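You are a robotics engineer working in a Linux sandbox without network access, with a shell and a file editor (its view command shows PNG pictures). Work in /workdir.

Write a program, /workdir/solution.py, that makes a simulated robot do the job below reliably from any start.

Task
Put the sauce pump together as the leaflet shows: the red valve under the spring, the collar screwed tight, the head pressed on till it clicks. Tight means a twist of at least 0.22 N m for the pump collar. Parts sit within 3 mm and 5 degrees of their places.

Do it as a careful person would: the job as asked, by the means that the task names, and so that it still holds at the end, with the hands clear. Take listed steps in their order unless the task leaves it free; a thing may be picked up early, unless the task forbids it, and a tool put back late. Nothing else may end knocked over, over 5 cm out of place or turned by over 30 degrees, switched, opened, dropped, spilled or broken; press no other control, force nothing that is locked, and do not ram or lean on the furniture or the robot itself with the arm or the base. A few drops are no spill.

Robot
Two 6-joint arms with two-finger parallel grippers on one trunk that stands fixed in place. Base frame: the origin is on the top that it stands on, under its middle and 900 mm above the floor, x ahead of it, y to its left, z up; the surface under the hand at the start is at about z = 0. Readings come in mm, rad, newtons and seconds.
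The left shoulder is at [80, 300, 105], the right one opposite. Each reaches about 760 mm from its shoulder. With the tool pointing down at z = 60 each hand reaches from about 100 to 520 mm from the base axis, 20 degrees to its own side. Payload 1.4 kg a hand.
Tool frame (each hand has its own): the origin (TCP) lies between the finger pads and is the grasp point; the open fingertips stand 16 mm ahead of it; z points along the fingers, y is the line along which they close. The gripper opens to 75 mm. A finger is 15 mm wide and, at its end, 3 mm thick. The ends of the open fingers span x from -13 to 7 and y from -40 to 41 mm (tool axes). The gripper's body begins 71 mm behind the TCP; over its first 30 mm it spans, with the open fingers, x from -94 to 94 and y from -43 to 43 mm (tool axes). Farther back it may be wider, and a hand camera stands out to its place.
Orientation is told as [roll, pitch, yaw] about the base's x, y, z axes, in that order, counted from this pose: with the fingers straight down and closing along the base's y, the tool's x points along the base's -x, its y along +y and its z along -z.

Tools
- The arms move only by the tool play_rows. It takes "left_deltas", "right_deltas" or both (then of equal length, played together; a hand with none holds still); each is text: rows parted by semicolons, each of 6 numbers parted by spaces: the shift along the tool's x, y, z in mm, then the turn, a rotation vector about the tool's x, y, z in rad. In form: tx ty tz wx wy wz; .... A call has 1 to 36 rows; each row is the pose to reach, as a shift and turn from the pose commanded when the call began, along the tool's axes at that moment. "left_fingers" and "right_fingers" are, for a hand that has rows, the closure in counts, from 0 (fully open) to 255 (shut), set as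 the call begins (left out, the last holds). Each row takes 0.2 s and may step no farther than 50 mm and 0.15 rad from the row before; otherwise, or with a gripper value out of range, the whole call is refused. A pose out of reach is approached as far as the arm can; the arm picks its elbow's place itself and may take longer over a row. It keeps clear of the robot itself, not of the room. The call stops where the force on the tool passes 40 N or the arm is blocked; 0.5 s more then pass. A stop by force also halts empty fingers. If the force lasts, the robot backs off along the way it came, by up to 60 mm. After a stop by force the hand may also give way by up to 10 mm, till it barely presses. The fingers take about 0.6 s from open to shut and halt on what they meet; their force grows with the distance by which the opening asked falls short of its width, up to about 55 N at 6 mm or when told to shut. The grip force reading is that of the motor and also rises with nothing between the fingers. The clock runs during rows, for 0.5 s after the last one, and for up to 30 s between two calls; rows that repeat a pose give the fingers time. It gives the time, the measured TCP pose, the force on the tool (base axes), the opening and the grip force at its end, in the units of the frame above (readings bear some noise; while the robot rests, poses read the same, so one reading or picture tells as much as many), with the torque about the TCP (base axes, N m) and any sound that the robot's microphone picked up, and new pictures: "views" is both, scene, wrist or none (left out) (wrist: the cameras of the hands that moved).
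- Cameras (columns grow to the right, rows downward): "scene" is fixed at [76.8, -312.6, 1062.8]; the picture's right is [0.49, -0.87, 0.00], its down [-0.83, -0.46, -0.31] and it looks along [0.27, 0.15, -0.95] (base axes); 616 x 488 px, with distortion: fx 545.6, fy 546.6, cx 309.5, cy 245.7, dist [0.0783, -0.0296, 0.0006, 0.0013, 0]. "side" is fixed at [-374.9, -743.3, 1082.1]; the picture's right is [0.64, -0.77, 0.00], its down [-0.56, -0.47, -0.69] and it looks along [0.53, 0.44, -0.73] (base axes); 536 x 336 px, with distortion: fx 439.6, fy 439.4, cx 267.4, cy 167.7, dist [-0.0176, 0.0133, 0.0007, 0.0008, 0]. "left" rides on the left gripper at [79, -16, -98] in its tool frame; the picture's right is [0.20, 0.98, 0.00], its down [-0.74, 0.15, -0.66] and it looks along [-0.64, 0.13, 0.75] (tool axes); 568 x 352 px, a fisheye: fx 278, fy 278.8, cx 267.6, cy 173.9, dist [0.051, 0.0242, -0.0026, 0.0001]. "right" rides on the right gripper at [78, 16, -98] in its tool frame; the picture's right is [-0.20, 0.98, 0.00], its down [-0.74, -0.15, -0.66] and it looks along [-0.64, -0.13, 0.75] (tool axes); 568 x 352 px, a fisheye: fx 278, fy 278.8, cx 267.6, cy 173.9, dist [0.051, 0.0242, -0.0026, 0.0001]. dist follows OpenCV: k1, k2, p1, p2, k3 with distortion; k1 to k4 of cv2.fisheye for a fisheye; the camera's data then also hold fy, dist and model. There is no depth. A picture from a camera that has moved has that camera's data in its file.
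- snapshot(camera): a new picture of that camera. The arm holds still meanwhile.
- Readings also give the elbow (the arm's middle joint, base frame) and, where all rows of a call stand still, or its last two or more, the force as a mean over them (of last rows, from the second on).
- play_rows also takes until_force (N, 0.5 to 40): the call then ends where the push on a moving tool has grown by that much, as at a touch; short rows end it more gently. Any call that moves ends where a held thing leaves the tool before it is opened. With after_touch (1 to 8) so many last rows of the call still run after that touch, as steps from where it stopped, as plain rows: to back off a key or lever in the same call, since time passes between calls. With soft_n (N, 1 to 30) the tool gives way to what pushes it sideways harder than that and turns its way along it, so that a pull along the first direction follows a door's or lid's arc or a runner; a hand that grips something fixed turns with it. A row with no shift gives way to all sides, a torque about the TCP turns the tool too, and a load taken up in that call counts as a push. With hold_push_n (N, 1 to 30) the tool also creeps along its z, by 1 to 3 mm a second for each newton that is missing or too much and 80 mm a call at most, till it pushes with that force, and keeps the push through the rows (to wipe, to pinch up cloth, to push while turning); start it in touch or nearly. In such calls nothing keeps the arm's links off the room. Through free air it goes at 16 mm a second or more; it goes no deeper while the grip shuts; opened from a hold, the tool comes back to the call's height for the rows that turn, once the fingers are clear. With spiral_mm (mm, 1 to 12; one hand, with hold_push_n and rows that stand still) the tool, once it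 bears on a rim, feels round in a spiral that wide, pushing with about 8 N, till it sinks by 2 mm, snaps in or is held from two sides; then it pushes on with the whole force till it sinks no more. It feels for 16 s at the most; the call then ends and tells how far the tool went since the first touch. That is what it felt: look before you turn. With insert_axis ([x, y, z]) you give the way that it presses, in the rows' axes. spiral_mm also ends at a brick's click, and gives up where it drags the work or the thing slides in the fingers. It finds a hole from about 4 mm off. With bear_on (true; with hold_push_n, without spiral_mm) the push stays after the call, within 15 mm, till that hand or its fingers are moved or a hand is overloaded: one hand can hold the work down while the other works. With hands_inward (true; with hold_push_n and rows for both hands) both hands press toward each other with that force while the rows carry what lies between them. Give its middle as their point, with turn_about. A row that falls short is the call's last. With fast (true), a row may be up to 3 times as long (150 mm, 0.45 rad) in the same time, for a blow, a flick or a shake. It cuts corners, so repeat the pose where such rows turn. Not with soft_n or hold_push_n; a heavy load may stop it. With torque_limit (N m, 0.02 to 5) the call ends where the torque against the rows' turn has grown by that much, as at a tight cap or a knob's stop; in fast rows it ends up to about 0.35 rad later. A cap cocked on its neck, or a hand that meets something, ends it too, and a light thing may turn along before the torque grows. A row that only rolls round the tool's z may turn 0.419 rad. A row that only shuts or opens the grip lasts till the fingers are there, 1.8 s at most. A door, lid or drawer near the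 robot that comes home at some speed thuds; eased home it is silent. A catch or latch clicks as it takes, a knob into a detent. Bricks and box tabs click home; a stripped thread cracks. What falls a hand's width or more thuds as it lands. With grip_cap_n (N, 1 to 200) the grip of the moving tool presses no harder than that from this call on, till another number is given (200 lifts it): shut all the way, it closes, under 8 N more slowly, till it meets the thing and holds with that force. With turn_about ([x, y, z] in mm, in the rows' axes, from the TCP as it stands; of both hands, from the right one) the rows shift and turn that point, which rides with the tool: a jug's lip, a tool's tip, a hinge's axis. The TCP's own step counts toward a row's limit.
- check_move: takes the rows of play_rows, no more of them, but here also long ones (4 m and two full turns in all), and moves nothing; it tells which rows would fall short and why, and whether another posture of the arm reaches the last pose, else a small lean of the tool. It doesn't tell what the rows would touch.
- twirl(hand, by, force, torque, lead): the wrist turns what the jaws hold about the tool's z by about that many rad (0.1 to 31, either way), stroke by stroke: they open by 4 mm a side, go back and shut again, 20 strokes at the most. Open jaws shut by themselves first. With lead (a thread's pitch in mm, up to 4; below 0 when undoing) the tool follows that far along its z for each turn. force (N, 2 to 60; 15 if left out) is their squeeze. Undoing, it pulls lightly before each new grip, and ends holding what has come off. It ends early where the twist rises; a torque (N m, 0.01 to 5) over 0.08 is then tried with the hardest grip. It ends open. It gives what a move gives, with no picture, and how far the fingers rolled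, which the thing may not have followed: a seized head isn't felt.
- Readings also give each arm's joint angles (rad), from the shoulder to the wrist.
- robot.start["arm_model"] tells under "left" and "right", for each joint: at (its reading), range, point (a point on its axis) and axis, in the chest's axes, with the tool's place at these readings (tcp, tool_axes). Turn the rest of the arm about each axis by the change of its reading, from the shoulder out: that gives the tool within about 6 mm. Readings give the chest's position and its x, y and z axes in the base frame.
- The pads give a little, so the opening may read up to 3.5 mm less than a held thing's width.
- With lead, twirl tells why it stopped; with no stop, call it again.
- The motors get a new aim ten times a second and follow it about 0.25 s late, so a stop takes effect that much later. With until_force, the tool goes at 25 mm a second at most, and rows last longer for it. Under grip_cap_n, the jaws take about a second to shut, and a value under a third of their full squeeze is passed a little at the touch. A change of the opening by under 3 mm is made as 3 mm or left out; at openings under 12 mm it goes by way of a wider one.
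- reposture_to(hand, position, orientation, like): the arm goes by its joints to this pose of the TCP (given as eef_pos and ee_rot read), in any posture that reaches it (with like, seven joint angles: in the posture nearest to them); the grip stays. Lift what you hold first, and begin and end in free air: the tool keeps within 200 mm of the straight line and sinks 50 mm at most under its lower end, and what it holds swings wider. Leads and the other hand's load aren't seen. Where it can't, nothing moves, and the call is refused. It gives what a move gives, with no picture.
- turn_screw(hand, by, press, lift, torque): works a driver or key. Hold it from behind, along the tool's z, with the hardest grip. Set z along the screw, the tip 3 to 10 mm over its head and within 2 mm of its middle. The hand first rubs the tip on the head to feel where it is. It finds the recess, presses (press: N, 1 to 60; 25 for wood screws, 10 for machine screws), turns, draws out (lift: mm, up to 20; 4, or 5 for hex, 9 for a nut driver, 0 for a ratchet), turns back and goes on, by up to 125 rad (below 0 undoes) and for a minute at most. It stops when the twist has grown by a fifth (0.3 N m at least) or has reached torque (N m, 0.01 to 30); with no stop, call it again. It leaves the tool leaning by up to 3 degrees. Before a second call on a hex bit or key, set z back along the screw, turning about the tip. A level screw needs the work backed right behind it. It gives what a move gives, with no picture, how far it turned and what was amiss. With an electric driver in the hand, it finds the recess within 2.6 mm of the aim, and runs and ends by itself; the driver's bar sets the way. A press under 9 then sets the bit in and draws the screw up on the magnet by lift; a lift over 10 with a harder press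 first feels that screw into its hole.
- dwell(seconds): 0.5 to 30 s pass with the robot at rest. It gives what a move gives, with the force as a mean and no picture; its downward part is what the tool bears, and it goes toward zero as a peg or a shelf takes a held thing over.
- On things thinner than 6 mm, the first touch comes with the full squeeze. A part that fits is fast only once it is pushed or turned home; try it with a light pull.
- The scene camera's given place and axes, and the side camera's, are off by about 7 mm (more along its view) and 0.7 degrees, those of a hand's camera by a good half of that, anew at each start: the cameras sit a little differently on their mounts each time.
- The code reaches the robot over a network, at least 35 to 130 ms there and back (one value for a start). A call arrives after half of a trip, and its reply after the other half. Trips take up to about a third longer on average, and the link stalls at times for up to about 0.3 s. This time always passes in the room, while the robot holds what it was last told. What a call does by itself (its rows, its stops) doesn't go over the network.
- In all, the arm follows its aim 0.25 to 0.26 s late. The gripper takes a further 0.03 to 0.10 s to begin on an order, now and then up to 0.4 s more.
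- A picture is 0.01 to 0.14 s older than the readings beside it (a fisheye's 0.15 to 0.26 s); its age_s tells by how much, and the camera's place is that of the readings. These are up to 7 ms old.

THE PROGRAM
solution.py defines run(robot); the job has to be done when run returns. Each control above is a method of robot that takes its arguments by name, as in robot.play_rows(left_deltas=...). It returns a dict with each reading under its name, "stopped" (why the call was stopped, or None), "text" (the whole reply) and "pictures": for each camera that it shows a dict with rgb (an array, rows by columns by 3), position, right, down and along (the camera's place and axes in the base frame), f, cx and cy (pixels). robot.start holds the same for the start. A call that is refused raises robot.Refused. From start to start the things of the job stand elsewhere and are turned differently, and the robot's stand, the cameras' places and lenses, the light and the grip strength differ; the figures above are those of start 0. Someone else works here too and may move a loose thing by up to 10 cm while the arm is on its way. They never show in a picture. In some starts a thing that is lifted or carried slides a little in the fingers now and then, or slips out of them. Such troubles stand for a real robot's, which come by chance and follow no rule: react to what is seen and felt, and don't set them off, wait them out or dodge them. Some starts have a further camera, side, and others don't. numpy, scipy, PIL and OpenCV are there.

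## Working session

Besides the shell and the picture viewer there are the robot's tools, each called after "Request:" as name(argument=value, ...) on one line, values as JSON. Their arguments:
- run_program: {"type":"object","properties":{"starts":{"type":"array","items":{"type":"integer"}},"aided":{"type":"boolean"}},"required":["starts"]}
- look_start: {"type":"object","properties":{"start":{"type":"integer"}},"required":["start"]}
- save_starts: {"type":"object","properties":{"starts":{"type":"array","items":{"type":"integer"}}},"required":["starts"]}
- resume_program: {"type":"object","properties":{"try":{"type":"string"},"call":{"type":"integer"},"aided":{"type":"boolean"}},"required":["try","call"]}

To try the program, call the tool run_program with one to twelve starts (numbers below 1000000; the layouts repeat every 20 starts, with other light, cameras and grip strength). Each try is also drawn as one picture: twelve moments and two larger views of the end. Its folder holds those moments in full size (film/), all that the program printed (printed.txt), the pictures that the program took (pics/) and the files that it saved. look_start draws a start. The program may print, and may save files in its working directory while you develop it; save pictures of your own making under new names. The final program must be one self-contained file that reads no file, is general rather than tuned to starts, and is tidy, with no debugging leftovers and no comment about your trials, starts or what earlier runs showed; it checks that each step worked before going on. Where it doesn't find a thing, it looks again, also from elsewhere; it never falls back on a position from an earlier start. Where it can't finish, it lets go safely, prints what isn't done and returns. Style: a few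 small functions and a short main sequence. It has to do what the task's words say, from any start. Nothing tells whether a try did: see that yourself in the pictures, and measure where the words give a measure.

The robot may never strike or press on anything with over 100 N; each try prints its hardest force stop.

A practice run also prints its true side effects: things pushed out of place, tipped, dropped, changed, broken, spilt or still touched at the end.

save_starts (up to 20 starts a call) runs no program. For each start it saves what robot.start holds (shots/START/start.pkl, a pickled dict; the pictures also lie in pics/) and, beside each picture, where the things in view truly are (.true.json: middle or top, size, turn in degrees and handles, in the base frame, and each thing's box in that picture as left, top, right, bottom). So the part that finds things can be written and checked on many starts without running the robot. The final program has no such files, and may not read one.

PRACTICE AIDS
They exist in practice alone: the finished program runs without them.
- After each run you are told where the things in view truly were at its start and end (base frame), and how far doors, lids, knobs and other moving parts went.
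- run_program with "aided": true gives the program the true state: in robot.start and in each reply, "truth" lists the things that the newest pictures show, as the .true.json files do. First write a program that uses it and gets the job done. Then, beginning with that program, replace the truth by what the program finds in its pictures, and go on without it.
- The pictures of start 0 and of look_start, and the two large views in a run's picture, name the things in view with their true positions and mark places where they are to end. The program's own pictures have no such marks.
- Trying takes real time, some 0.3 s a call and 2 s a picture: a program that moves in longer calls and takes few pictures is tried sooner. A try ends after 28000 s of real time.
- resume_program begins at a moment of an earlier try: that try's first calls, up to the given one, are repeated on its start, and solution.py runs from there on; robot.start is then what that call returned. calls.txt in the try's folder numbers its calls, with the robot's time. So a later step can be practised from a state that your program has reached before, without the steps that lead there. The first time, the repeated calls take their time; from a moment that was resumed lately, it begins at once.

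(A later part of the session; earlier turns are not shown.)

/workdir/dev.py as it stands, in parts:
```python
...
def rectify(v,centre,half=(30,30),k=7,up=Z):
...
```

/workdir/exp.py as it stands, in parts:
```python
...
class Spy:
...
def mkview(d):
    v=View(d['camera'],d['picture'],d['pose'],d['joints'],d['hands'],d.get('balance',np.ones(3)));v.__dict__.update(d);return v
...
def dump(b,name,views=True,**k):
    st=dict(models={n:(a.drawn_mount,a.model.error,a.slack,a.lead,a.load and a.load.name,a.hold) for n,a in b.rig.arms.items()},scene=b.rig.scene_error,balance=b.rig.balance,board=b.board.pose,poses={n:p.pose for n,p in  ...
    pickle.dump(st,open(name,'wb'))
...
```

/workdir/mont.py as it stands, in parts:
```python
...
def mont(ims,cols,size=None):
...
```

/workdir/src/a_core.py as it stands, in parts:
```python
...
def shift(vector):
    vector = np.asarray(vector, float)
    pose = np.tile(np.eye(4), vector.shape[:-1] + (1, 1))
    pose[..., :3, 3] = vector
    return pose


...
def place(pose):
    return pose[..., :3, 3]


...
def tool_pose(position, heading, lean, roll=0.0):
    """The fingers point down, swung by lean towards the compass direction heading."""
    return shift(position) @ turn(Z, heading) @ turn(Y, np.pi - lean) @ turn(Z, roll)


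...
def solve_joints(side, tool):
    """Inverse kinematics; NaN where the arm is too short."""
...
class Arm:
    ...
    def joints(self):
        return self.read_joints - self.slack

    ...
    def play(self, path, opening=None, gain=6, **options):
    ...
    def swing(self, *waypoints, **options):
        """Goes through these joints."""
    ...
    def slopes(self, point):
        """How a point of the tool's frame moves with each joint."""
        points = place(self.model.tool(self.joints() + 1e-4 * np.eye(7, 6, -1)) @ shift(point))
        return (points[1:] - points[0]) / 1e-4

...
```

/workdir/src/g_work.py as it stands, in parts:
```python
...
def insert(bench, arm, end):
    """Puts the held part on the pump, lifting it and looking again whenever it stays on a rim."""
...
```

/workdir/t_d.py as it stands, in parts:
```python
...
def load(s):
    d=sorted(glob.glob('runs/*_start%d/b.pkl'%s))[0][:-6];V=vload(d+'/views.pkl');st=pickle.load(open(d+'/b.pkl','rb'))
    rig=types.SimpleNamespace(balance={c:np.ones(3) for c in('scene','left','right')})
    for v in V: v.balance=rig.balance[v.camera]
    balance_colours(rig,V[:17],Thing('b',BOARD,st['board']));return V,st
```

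```bash
cd /workdir; sed -n '/MOUNT lid/,$p' runs/035_start66/log.txt | cut -c1-200; echo; grep -n "shares\|crock" runs/035_start79/log.txt | cut -c1-200
```

```text
  67 MOUNT lid cpu 110
  67  plan lid True right score 14.69 lean 25 h 23 [289.  -9.  24.] t0 y91 err [ 0.5 -0.1 -0.6] T t0 y91
  69  approach right lid 0.55 [-0.4 -1.   0.8]
  72     nudge [0.2 2.2 0.6] [0.4 1.  0.1] 0.80
  73     nudge [-0.4 -1.  -0.1] [0.3 0.6 0. ] 3.40
  74  closed 35.80 36.00
  80     nudge [ 1.6 -0.4  3.6] [3.  0.4 1.4] -1.80
  81     nudge [-3.  -0.4 -1.4] [-0.9 -0.2 -0.2] -3.40
  82     nudge [0.9 0.2 0.2] [-0.3 -0.6  0.2] -2.60
  83     nudge [ 0.3  0.6 -0.2] [-0.4 -0.1  0.1] -2.80
  85   sight crock 0.37 0.35/0.60 at [0.7 0.6 3.7] t1.6 dp [-0.6  0.9  2.3] dt [-1.7  0.2  2.7] ang68 TRUE [  0.   0. 106.] t0 dy0
  87     nudge [ 1.6  0.3 -0.5] [-0.6 -0.7 -0. ] -2.80
  88     nudge [0.6 0.7 0. ] [ 0.6  0.3 -0.6] -3.70
  89     nudge [-0.6 -0.3  0.6] [-0.1 -0.1 -0.3] -1.70
  91   sight crock 0.35 0.35/0.59 at [-0.3 -1.4  3.9] t0.6 dp [ 0.1 -0.1 -0.3] dt [ 0.3  1.2 -0.5] ang68 TRUE [ -1.  -1. 105.] t2 dy0
  92     nudge [0.3 1.4 0.1] [-0.1  0.2  1.6] -3.00
  93     nudge [ 0.1 -0.2 -1.6] [-0.3  0.1  1.4] -2.20
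  94     nudge [ 0.3 -0.1 -1.4] [-0.5 -0.4 -0.3] -0.70
  95     nudge [0.5 0.4 0.3] [-1.  -0.7 -1. ] -3.30
  96     nudge [1.  0.7 1. ] [ 1.3  0.5 -0.3] -3.20
  97     nudge [-1.3 -0.5  0.3] [-2.2 -0.4 -0.3] -0.20
  98     nudge [2.2 0.4 0.3] [ 0.4 -0.1  0.2] -4.40
 100   sight crock 0.37 0.37/0.58 at [0.6 1.1 4.7] t0.3 dp [0.1 0.1 0.2] dt [-0.  -1.1 -0.3] ang67 TRUE [ -1.   1. 106.] t2 dy0
 101     nudge [-0.6 -1.1 -0.7] [ 1.1 -0.1  0.3] -3.00
 102     nudge [-1.1  0.1 -0.3] [1.  0.8 0.7] -2.40
 103     nudge [-1.  -0.8 -0.7] [-0.2 -0.1 -0.5] -1.50
 105   sight crock 0.35 0.34/0.59 at [-0.3  0.6  2.6] t0.9 dp [-0.2 -0.  -0. ] dt [-0.1 -0.7  0.9] ang67 TRUE [ -2.   0. 104.] t2 dy0
 106      nudge [-0.  -0.  -4.6] [-1.8 -0.9 -0.4] -0.20
 111    lower f7 left 3.5 maxF 8 [-2.1 -2.4 -2.4] off [2.5 1. ]
 112    wiggle 3 [ 1.2  0.6 -1.7] [-3.1 -0.8  1.8]
 113    lower f7 left 0.1 maxF 2 [-1.3 -0.3 -1.4] off [ 0.4 -0.7]
 115    sight crock 0.36 0.39/0.49 at [ 0.4  2.  -6.5] t1.2 dp [-0.3  0.1  0. ] dt [ 1.2 -1.4  0.6] ang67 TRUE [ 0.  0. 96.] t1 dy1
 115   ENTER True
 119   lower f8 left 9.0 maxF 10 [-2.8 -2.9  2.5] off [-0.8  3.7]
 123   sight crock 0.40 0.22/0.29 at [  1.3   0.2 -13.7] t0.3 dp [ 1.4 -0.5 -1. ] dt [-0.6  3.   3.7] ang70 TRUE [ 0.  1. 94.] t0 dy0
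 123  INSPECT 86.31
 123 MOUNT barrel cpu 117
 123  plan barrel True right score 13.03 lean 25 h 95 [387.  -1.  62.] t0 y90 err [ 0.5 -0.3  2.1] T t0 y-67
 127  approach right barrel 0.61 [ 0.1  0.9 -0.9]
 130     nudge [ 1.3 -0.1  0.5] [ 0.6 -0.  -0.9] 0.40
 131  closed 33.60 35.00
 137     nudge [-1.3 -1.3  1.3] [-0.5 -0.2 -1.4] 1.30
 138     nudge [0.5 0.2 1.4] [1.4 0.  1.1] 2.00
 139     nudge [-1.4 -0.  -1.1] [1.3 0.2 1.1] 0.20
 140     nudge [-1.3 -0.2 -1.1] [-0.5 -0.1 -0.9] 1.30
 141     nudge [0.5 0.1 0.9] [2.7 1.1 3.5] 0.10
 142     nudge [-2.7 -1.1 -3.5] [-3.2 -1.3 -3.9] -1.50
 143     nudge [3.2 1.3 3.9] [1.6 0.6 2.6] -1.60
 144     nudge [-1.6 -0.6 -2.6] [-1.5 -0.8 -2. ] 0.80
 146   sight lid 0.40 0.49/0.43 at [-3.2 -0.1 11.9] t0.8 dp [-0.2  1.5  0.1] dt [ 1.6  0.8 -9.9] ang91 TRUE [ -3.   0. 129.] t0 dy-112
 148     nudge [ 1.7 -0.7 -0.1] [ 0.5 -0.1  0. ] -1.10
 150   sight lid 0.43 0.49/0.44 at [0.8 0.8 3.6] t0.2 dp [ 0.6 -0.2 -0.1] dt [ 0.2 -1.1  0.3] ang90 TRUE [  0.   1. 121.] t1 dy-112
 151     nudge [-0.8 -0.8  0.4] [ 1.  -0.  -0.1] 1.40
 152     nudge [-1.   0.   0.1] [ 0.1 -0.3 -0.1] 0.60
 154   sight lid 0.41 0.48/0.43 at [0.1 0.1 3.3] t0.3 dp [ 0.   0.2 -0.1] dt [ 0.  -0.2  0.6] ang90 TRUE [ -1.   0. 121.] t1 dy-113
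 155      nudge [-0.  -0.  -5.3] [ 0.1  0.3 -0.8] 2.50
 163    lower f7 left 9.7 maxF 10 [-3.4 -0.2 -1.4] off [ 1.4 -0.9]
 164    wiggle 3 [-0.3  1.5 -2.9] [-1.1 -0.4  1.3]
 170    lower f7 left 0.2 maxF 4 [1.1 0.1 3.9] off [-0.1 -0.7]
 172    sight lid 0.41 0.42/0.47 at [  1.   -0.4 -14.6] t0.3 dp [ 0.5 -0.4 -0. ] dt [0.6 0.2 0.8] ang90 TRUE [  0.   0. 105.] t0 dy-113
 172   ENTER True
 191   lower f24 left 0.5 maxF 12 [-1.1 -1.2 12.1] off [0.5 1.5]
 195   sight lid 0.37 0.49/0.45 at [  0.9   2.8 -80.7] t1.5 dp [0.5 1.8 0.9] dt [ 1.1  0.1 -1.7] ang93 TRUE [ 1.  1. 37.] t1 dy-112
 195  INSPECT 39.33
 195 MOUNT valve cpu 123
 195  plan valve True right score 13.03 lean 25 h 17 [452. -43.  20.] t0 y90 err [ 1.1 -0.3  0.3] T t0 y90
 199  approach right valve 0.54 [ 0.3 -1.7  0.1]
 202  closed 18.90 21.00
 208     nudge [-1.1  0.3 -0.9] [0.4 1.2 0.3] 4.00
 209     nudge [-0.4 -1.2 -0.3] [ 1.  -0.5  0.4] 4.00
 210     nudge [-1.   0.5 -0.4] [ 0.4  0.9 -0. ] 4.00
 211     nudge [-0.4 -0.9  0. ] [ 1.1 -0.   0.5] 2.40
 212     nudge [-1.1  0.  -0.5] [0.2 0.8 0.2] 4.30
 213     nudge [-0.2 -0.8 -0.2] [ 0.7 -0.4  0.2] 4.20
 214     nudge [-0.7  0.4 -0.2] [1.2 0.6 0.6] -0.70
 215     nudge [-1.2 -0.6 -0.6] [1.1 0.5 0.4] 2.60
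 217   sight barrel 0.35 0.40/0.41 at [ 0.4  0.7 -1.6] t1.2 dp [-0.4  0.1 -0.5] dt [ 0.3 -0.1  5.5] ang82 TRUE [  2.   1. 131.] t1 dy106
 218     nudge [-0.4 -0.7  5.6] [-0.7 -0.2 -2.1] 1.40
 219     nudge [0.7 0.2 2.1] [-0.5 -0.2 -0.1] -1.10
 220     nudge [0.5 0.2 0.1] [-0.6 -0.3 -0.2] 0.40
 221     nudge [0.6 0.3 0.2] [ 0.  -0.7 -0. ] -0.30
 222     nudge [-0.   0.7  0. ] [0.1 0.9 0.7] -1.30
 223     nudge [-0.1 -0.9 -0.7] [ 1.7 -0.3  0.1] 0.00
 224     nudge [-1.7  0.3 -0.1] [-1.4  1.   0.4] 0.70
 225     nudge [ 1.4 -1.  -0.4] [-0.6 -1.2 -0.2] -1.60
 227   sight barrel 0.42 0.38/0.42 at [ 1.4 -0.2  3.4] t2.7 dp [ 1.1 -0.2  0.1] dt [-0.8 -1.2  0.4] ang83 TRUE [  1.   0. 136.] t2 dy105
 229     nudge [3.5 1.1 0.4] [0.2 0.4 0. ] -2.00
 231   sight barrel 0.44 0.40/0.39 at [-0.2 -0.9  3.7] t0.4 dp [ 0.2 -0.1 -0.3] dt [0.6 1.2 0.1] ang83 TRUE [  0.  -1. 137.] t2 dy105
 232     nudge [0.2 0.9 0.3] [0.2 0.8 0.2] -0.50
 233     nudge [-0.2 -0.8 -0.2] [-0.7 -1.5 -1.6] 0.60
 234     nudge [0.7 1.5 1.6] [-0.7  1.3 -0. ] 0.40
 235     nudge [ 0.7 -1.3  0. ] [ 0.8 -0.6  1.1] -1.40
 236     nudge [-0.8  0.6 -1.1] [-1.   0.4 -0.7] 0.90
 237     nudge [ 1.  -0.4  0.7] [ 1.2 -0.4  1.1] -1.30
 238     nudge [-1.2  0.4 -1.1] [-0.6  0.4 -0.5] 0.30
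 239     nudge [ 0.6 -0.4  0.5] [ 0.  -0.6 -0.2] -1.50
 241   sight barrel 0.45 0.39/0.42 at [0.6 0.6 4.3] t0.5 dp [ 0.5  0.1 -0.3] dt [-0.1 -1.1 -0.8] ang83 TRUE [  1.   1. 138.] t2 dy105
 242      nudge [-0.  -0.  -6.3] [-1.1 -0.2 -0.4] 2.80
 249    lower f7 left 1.1 maxF 8 [-4.3 -1.7 -1.7] off [0.9 0.4]
 251    sight barrel 0.16 0.16/0.34 at [ -2.6   0.6 -11.1] t0.6 dp [-4.5  0.1 -7.2] dt [-1.4  0.3 -2. ] ang83 TRUE [  1.   1. 127.] t1 dy105
 251   ENTER True
 262   lower f24 left -0.6 maxF 22 [-3.1 -1.6  7.1] off [1.9 1. ]
 266   sight barrel 0.16 0.27/0.34 at [ -3.3   1.  -17. ] t2.3 dp [-1.5 -0.  -0.8] dt [1.1 0.5 1.8] ang83 TRUE [  1.   0. 125.] t1 dy105
 266  INSPECT 112.99
 270  approach right barrel 0.27 [-0.4 -0.5 -0.8]
 273    nudge [10.4  1.9 -1.4] [-9.  -1.8  0.5] 16.80
 274    nudge [ 9.   1.8 -0.5] [-8.5 -1.7 -0.6] 18.20
 275    nudge [8.5 1.7 0.6] [-7.7 -1.7 -1.7] 17.90
 276    nudge [7.7 1.7 1.7] [-7.  -1.7 -0.1] 17.80
 277    nudge [7.  1.7 0.1] [-2.8 -0.7  0.5] 19.40
 278    nudge [ 2.8  0.7 -0.5] [0.6 0.  1.5] 19.80
 279    nudge [-0.6 -0.  -1.5] [ 0.  -0.1 -0.6] 20.00
 279   TROUBLE play_rows was refused: row 1 steps farther than a row can; nothing moved
 279 OOPS ['g_work 210 press', 'a_core 382 lower', 'a_core 370 send', 'a_core 292 play', 'a_core 407 call'] dev.Trouble: play_rows was refused: row 1 steps farther than a row can; nothing moved
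 282 END lid [ 3.  0. 94.] t3 dy0; barrel [ 3.  0. 34.] t3 dy-112; valve [  5.   0. 122.] t11 dy104; spring [-156. -143.   -2.] t0 dy153; plunger [  11. -131.   -2.] t0 dy-103; collar [ -99. -191.   -

1:  52  find crock [([261.0, 35.0], 0.38), ([666.0, 26.0], 0.21), ([77.0, 313.0], 0.15)]
2:  52 located crock [261.  35.  64.] t0 y69 err [0.2 0.6 2.5] T t0 y159
19:  52  shares [nan  2. nan  1.]
20:  59  shares [0. 2. 1. 1.]
21:  63  shares [0. 3. 2. 1.]
22:  67  shares [0. 3. 2. 1.]
23:  71  TROUBLE the crock's label is not to be seen
24:  71 OOPS ['File "solution 6 run', 'f_job 131 survey', 'f_job 123 find_label'] dev.Trouble: the crock's label is not to be seen
```

```bash
cd /workdir && sed -n '/MOUNT lid/,$p' runs/035_start78/log.txt | grep -v nudge | cut -c1-200
```

```text
  62 MOUNT lid cpu 105
  62  plan lid True left score 14.69 lean 25 h 23 [276. 393.  26.] t0 y102 err [-2.5 -0.7  1.5] T t0 y12
  64  approach left lid 0.52 [ 0.1  2.  -1.3]
  68  closed 34.90 36.00
  78   sight crock 0.39 0.54/0.39 at [-1.7 -1.5  4. ] t1.1 dp [ 1.1 -0.7 -0.2] dt [ 2.7  1.1 -0.1] ang126 TRUE [  0.   2. 105.] t1 dy1
  88   sight crock 0.39 0.60/0.36 at [-0.4 -1.2  3.9] t1.0 dp [-0.  -0.1  0. ] dt [ 0.3  1.4 -0.1] ang126 TRUE [  1.   4. 105.] t1 dy2
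  91   sight crock 0.39 0.54/0.36 at [ 1.3 -1.2  3.5] t1.0 dp [ 0.1  0.2 -0. ] dt [-0.9  1.5  0.3] ang127 TRUE [  2.   5. 105.] t1 dy2
 101   sight crock 0.38 0.31/0.38 at [-0.6  4.   5. ] t0.5 dp [0.1 0.  0.1] dt [ 0.4 -3.8  0.5] ang126 TRUE [  0.   7. 107.] t2 dy2
 106    lower f7 left 4.2 maxF 10 [ 1. -1.  1.] off [ 0.  -2.2]
 107    wiggle 3 [ 0.7 -1.1 -0.5] [-0.8 -0.7  4.1]
 110    lower f7 left -0.7 maxF 10 [-0.1  0.6  3.2] off [-1.6 -2.2]
 112    sight crock 0.35 0.53/0.27 at [-0.5 -0.3 -6.8] t1.5 dp [-1.7  1.1  2.5] dt [-1.9 -0.4  2.7] ang127 TRUE [ 0.  0. 96.] t1 dy1
 112   ENTER True
 115   lower f8 left 10.6 maxF 14 [-0.9  3.5  6. ] off [-1.  -1.3]
 119   sight crock 0.41 0.51/0.26 at [  0.4   1.3 -11.7] t1.3 dp [ 1.6  0.9 -2.6] dt [ 0.2 -1.7  1.7] ang127 TRUE [ 0.  0. 94.] t0 dy1
 119  INSPECT 88.32
 119 MOUNT barrel cpu 110
 119  plan barrel True left score 12.92 lean 25 h 95 [447. 143.  61.] t0 y90 err [1.3 0.2 0.8] T t0 y-99
 122  approach left barrel 0.46 [0.  1.4 0.2]
 125  closed 33.60 35.00
 139   sight lid 0.44 0.55/0.53 at [-2.6 -1.9 12. ] t1.2 dp [-2.2  0.6 -0.1] dt [ 0.5  3.  -7.9] ang87 TRUE [ -2.  -1. 127.] t0 dy-176
 148   sight lid 0.45 0.57/0.47 at [-2.9  3.6  4.6] t3.3 dp [-5.8  3.4  0.7] dt [-2.8 -0.2  0.1] ang85 TRUE [ -1.   2. 120.] t2 dy-172
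 159   sight lid 0.43 0.57/0.47 at [-4.2  3.2  2.6] t2.0 dp [-6.   3.5  0.3] dt [-1.1 -0.6  2.2] ang87 TRUE [ -3.   2. 120.] t1 dy-173
 170   sight lid 0.44 0.59/0.46 at [-4.2  2.2  5.4] t4.3 dp [-4.2  3.   0.3] dt [ 1.2 -0.3 -0.7] ang84 TRUE [ -2.   0. 121.] t4 dy-170
 178    lower f7 left 11.4 maxF 7 [0.8 0.6 0.6] off [-1.7  0.1]
 179    wiggle 3 [-0.1  0.9 -4.7] [ 0.6 -1.  -1.2]
 189    lower f7 left -0.0 maxF 3 [ 1.  -0.6 -1.5] off [-1.8  0.1]
 191    sight lid 0.44 0.49/0.47 at [ -0.7   1.2 -16. ] t1.1 dp [ 2.3  0.4 -0.2] dt [-0.7 -1.   1.8] ang85 TRUE [ -2.   1. 102.] t2 dy-167
 191   ENTER True
 222   lower f24 left 0.5 maxF 21 [0.5 4.1 7.2] off [ 1.3 -2.6]
 226   sight lid 0.48 0.48/0.48 at [  0.8  -0.1 -80.1] t1.2 dp [2.1 1.1 1. ] dt [ 1.8 -0.2 -0.3] ang88 TRUE [ 0.  0. 38.] t2 dy-169
 226  INSPECT 39.85
 226 MOUNT valve cpu 115
 226  plan valve True left score 13.03 lean 25 h 17 [452.  93.  20.] t0 y90 err [ 0.4 -0.7  0.3] T t0 y148
 229  approach left valve 0.58 [0.1 1.7 0.8]
 234  closed 18.90 21.00
 246   sight barrel 0.53 0.42/0.35 at [ 1.  -1.4 -0.2] t0.4 dp [ 0.9 -1.   0.7] dt [-0.1  0.4  5.1] ang108 TRUE [  0.  -2. 133.] t1 dy44
 256   sight barrel 0.57 0.45/0.40 at [ 0.6 -0.3  4.5] t0.8 dp [ 0.7 -0.7 -0.4] dt [ 0.7 -1.1 -0.3] ang108 TRUE [ -1.   0. 138.] t2 dy44
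 265   sight barrel 0.57 0.43/0.41 at [-0.1 -0.8  4.3] t1.3 dp [ 0.2 -0.5 -0.4] dt [ 0.7  0.5 -0.8] ang108 TRUE [ -1.  -1. 137.] t2 dy44
 269   sight barrel 0.59 0.45/0.42 at [ 0.3 -0.3  4.6] t1.6 dp [ 0.1 -0.1 -0.1] dt [ 0.2  0.1 -0.4] ang108 TRUE [ -1.   0. 137.] t2 dy45
 275    lower f7 left -0.7 maxF 4 [ 0.2 -0.9  3.8] off [-0.6  1.1]
 277    sight barrel 0.38 0.41/0.36 at [ 0.2  0.4 -6.4] t0.2 dp [-0.2  0.2  0.1] dt [-1.4  1.2 -1.2] ang107 TRUE [ -2.   1. 126.] t2 dy45
 277   ENTER True
 277   lower f24 left 0.0 maxF 4 [ 0.2 -0.9  3.8] off [ 0. -0.]
 281    TROUBLE the valve is not where it should be
 281 OOPS ['File "solution 7 run', 'g_work 260 mount', 'g_work 193 inspect', 'g_work 124 sight'] dev.Trouble: the valve is not where it should be
 284 END lid [-1.  0. 94.] t0 dy0; barrel [ 1.  0. 35.] t3 dy-169; valve [ 3.  0. 42.] t3 dy41; spring [  88. -204.    0.] t0 dy-86; plunger [ 156. -121.    0.] t0 dy-113; collar [117.  84.  -0.] t0 d
```

```bash
cd /workdir
cp solution.py old/drive.py; cat > solution.py <<'E'
import sys;sys.path.insert(0,'/workdir')
from exp import *
def run(robot):
    rig=Rig(Spy(robot));R=np.random.default_rng(1);L=[];p=np.array([0,0,60.])
    for name,pose in (('right',([395,-165,215],25*DEG,25*DEG)),('left',([260,100,150],-45*DEG,25*DEG))):
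        a=rig.arms[name];a.swing(solve_joints(a.side,tool_pose([330,230*a.side,230],0,25*DEG)),solve_joints(a.side,tool_pose(*pose)))
        home=a.at(p)
        for tag,prof,size in(('none',[0,0],0),('fast',[1,0,0],1),('held',[1,1,0,0],1),('slow',[1,1,.6,.3,.1,0,0],1),('big',[1,1,.4,0,0],2)):
            for i in range(14):
                J=a.slopes(p)[:3];kick=size*np.array([.45,-.6,-.8])*DEG;m=R.normal(size=3)*.8+.3*(home-a.at(p));b=a.at(p);q=a.read_joints
                a.play(a.joints()+np.pad(m@inv(J)+np.outer(prof,kick),((0,0),(0,3))),gain=0,soft_n=30)
                L.append((name,tag,m,a.at(p)-b-m,(a.read_joints-q-np.pad(m@inv(J),(0,3)))/DEG))
        a.swing(solve_joints(a.side,tool_pose([330,300*a.side,230],0,25*DEG)))
    pickle.dump(L,open('L.pkl','wb'))
E
cat > t_a.py <<'E'
from exp import *
I=[]
for f,h in(('035_start66/s0195',122),('035_start78/s0226',122),('035_start78/s0277',125)):
    d=pickle.load(open('runs/%s.pkl'%f,'rb'));V=[mkview(v) for v in d['views']]
    for v in V: I.append(rectify(v,place(d['poses']['crock']@shift(h*Z)),(22,25),8))
J=[cv2.imread('runs/035_start78/%s_lid.jpg'%f) for f in('s0091','s0101')]
cv2.imwrite('v/a.jpg',np.vstack([mont(I,3),cv2.resize(np.hstack(J),(1056,264))]))
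E
python t_a.py; ls runs/035_start79/pics | tail -22 | grep png | tr '\n' ' '
```

```text
071_right.png 076_left.png 079_left.png 081_left.png 084_left.png 086_left.png 089_left.png 091_left.png 092_scene.png 093_left.png 094_right.png 
```

View /workdir/v/a.jpg

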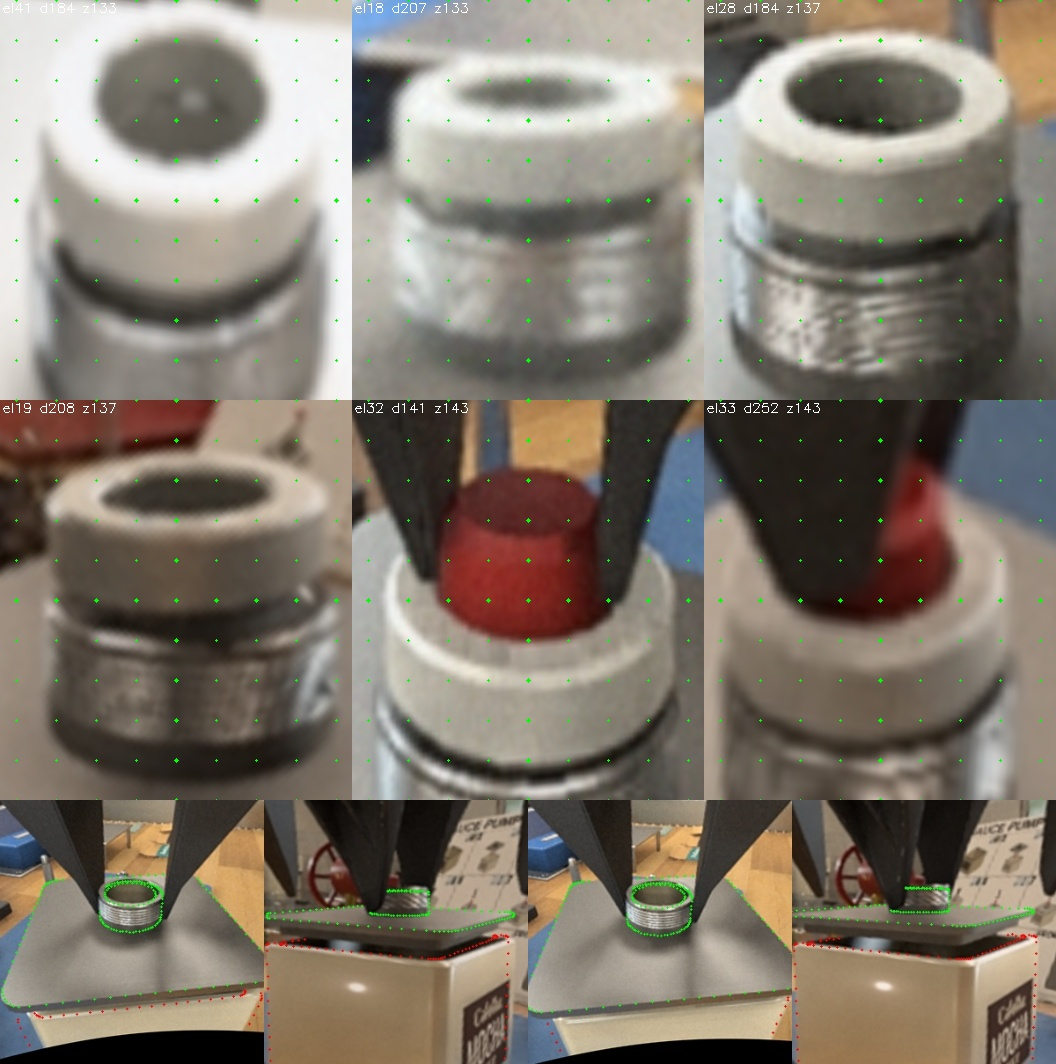

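Request:
run_program(starts=[66], aided=true)

```text
start 66: the program ran to its end; ended at 220 s after 144 calls; force stops 0; side effects: none; picture: runs/036_start66/film.png
truly, at the start (base frame, mm): sauce crock middle [395.0, -165.0, 62.0], turned 13.0 degrees; crock lid middle [288.0, -9.0, 25.0], turned 91.0 degrees; pump barrel middle [386.0, -1.0, 60.0], turned -67.0 degrees; foot valve middle [451.0, -43.0, 20.0], turned 90.0 degrees; return spring middle [243.0, -307.0, 35.0], turned 166.0 degrees; pump plunger middle [410.0, -295.0, 60.0], turned -90.0 degrees; portion ring middle [457.0, -352.0, 18.0], turned -88.0 degrees; portion ring middle [235.0, -369.0, 18.0], turned 18.0 degrees; pump collar middle [300.0, -355.0, 25.0], turned 33.0 degrees; pump head middle [305.0, -457.0, 24.0], turned 10.0 degrees; cup of grounds middle [370.0, 330.0, 33.0], turned -90.0 degrees; roasted bean jar middle [410.0, 200.0, 50.0], turned -90.0 degrees; pump drying board middle [335.0, -170.0, 14.0], turned -90.0 degrees; probe thermometer middle [249.0, 293.0, 9.0], turned -100.0 degrees; print key middle [593.0, -310.0, 79.0], slid to -0.0 (shut 0.0, open 3.0); label printer middle [610.0, -270.0, 51.0], turned -90.0 degrees
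truly, at the end (base frame, mm): sauce crock middle [395.0, -165.0, 62.0], turned 13.0 degrees; crock lid middle [288.0, -9.0, 25.0], turned 91.0 degrees; pump barrel middle [386.0, -1.0, 60.0], turned -67.0 degrees; foot valve middle [451.0, -43.0, 20.0], turned 90.0 degrees; return spring middle [243.0, -307.0, 35.0], turned 166.0 degrees; pump plunger middle [410.0, -295.0, 60.0], turned -90.0 degrees; portion ring middle [457.0, -352.0, 18.0], turned -88.0 degrees; portion ring middle [235.0, -369.0, 18.0], turned 18.0 degrees; pump collar middle [300.0, -355.0, 25.0], turned 33.0 degrees; pump head middle [305.0, -457.0, 24.0], turned 10.0 degrees; cup of grounds middle [370.0, 330.0, 33.0], turned -90.0 degrees; roasted bean jar middle [410.0, 200.0, 50.0], turned -90.0 degrees; probe thermometer middle [249.0, 293.0, 9.0], turned -100.0 degrees; pump drying board middle [335.0, -170.0, 14.0], turned -90.0 degrees; print key middle [593.0, -310.0, 79.0], slid to -0.0 (shut 0.0, open 3.0); bench brush middle [250.0, 520.0, 7.0], turned -82.0 degrees
truly, parts that move: print key slides from 0 (shut) to 3 (open) mm: -0 at the start, -0 to -0 on the way, -0 at the end; grinder crank turns from 0 (shut) to 360 (open) degrees: -0 at the start, -0 to -0 on the way, -0 at the end
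```

```bash
cd /workdir && cat > t_a.py <<'E'
from exp import *
L=pickle.load(open('runs/036_start66/L.pkl','rb'))
for k in dict.fromkeys((l[0],l[1]) for l in L):
    E=np.array([l[3] for l in L if l[:2]==k]);Q=np.array([l[4] for l in L if l[:2]==k])
    print(k,'first',E[0],'rms',np.sqrt((E[1:]**2).mean(0)),'joints',np.sqrt((Q[1:]**2).mean(0)))
cv2.imwrite('v/a.jpg',mont([cv2.imread('runs/035_start79/pics/%s.png'%f) for f in('076_left','079_left','089_left','091_left')],2))
E
python t_a.py
```

```text
('right', 'none') first [0.94 0.3  0.83] rms [0.62 0.62 0.75] joints [0.09 0.15 0.18 0.11 0.08 0.09]
('right', 'fast') first [-0.56 -0.16  0.5 ] rms [1.23 0.45 1.63] joints [0.08 0.2  0.31 0.07 0.06 0.09]
('right', 'held') first [ 0.77 -0.21 -0.03] rms [0.45 0.65 0.8 ] joints [0.09 0.08 0.13 0.09 0.05 0.05]
('right', 'slow') first [0.01 0.06 0.44] rms [1.22 0.69 1.46] joints [0.04 0.15 0.35 0.1  0.05 0.06]
('right', 'big') first [ 0.96  1.05 -0.04] rms [0.91 0.96 0.83] joints [0.11 0.17 0.28 0.07 0.06 0.07]
('left', 'none') first [-0.02  0.05 -0.06] rms [0.8  0.66 0.83] joints [0.08 0.22 0.23 0.09 0.09 0.07]
('left', 'fast') first [-1.09  1.1   0.6 ] rms [0.84 0.97 0.87] joints [0.12 0.19 0.26 0.07 0.06 0.06]
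('left', 'held') first [-0.89  0.36 -1.01] rms [0.82 0.7  0.99] joints [0.08 0.13 0.22 0.06 0.08 0.09]
('left', 'slow') first [-0.12 -0.97  1.66] rms [0.49 0.58 0.44] joints [0.1  0.14 0.14 0.06 0.06 0.05]
('left', 'big') first [ 0.45 -0.16  0.53] rms [0.82 0.67 0.73] joints [0.12 0.17 0.2  0.09 0.07 0.08]
```

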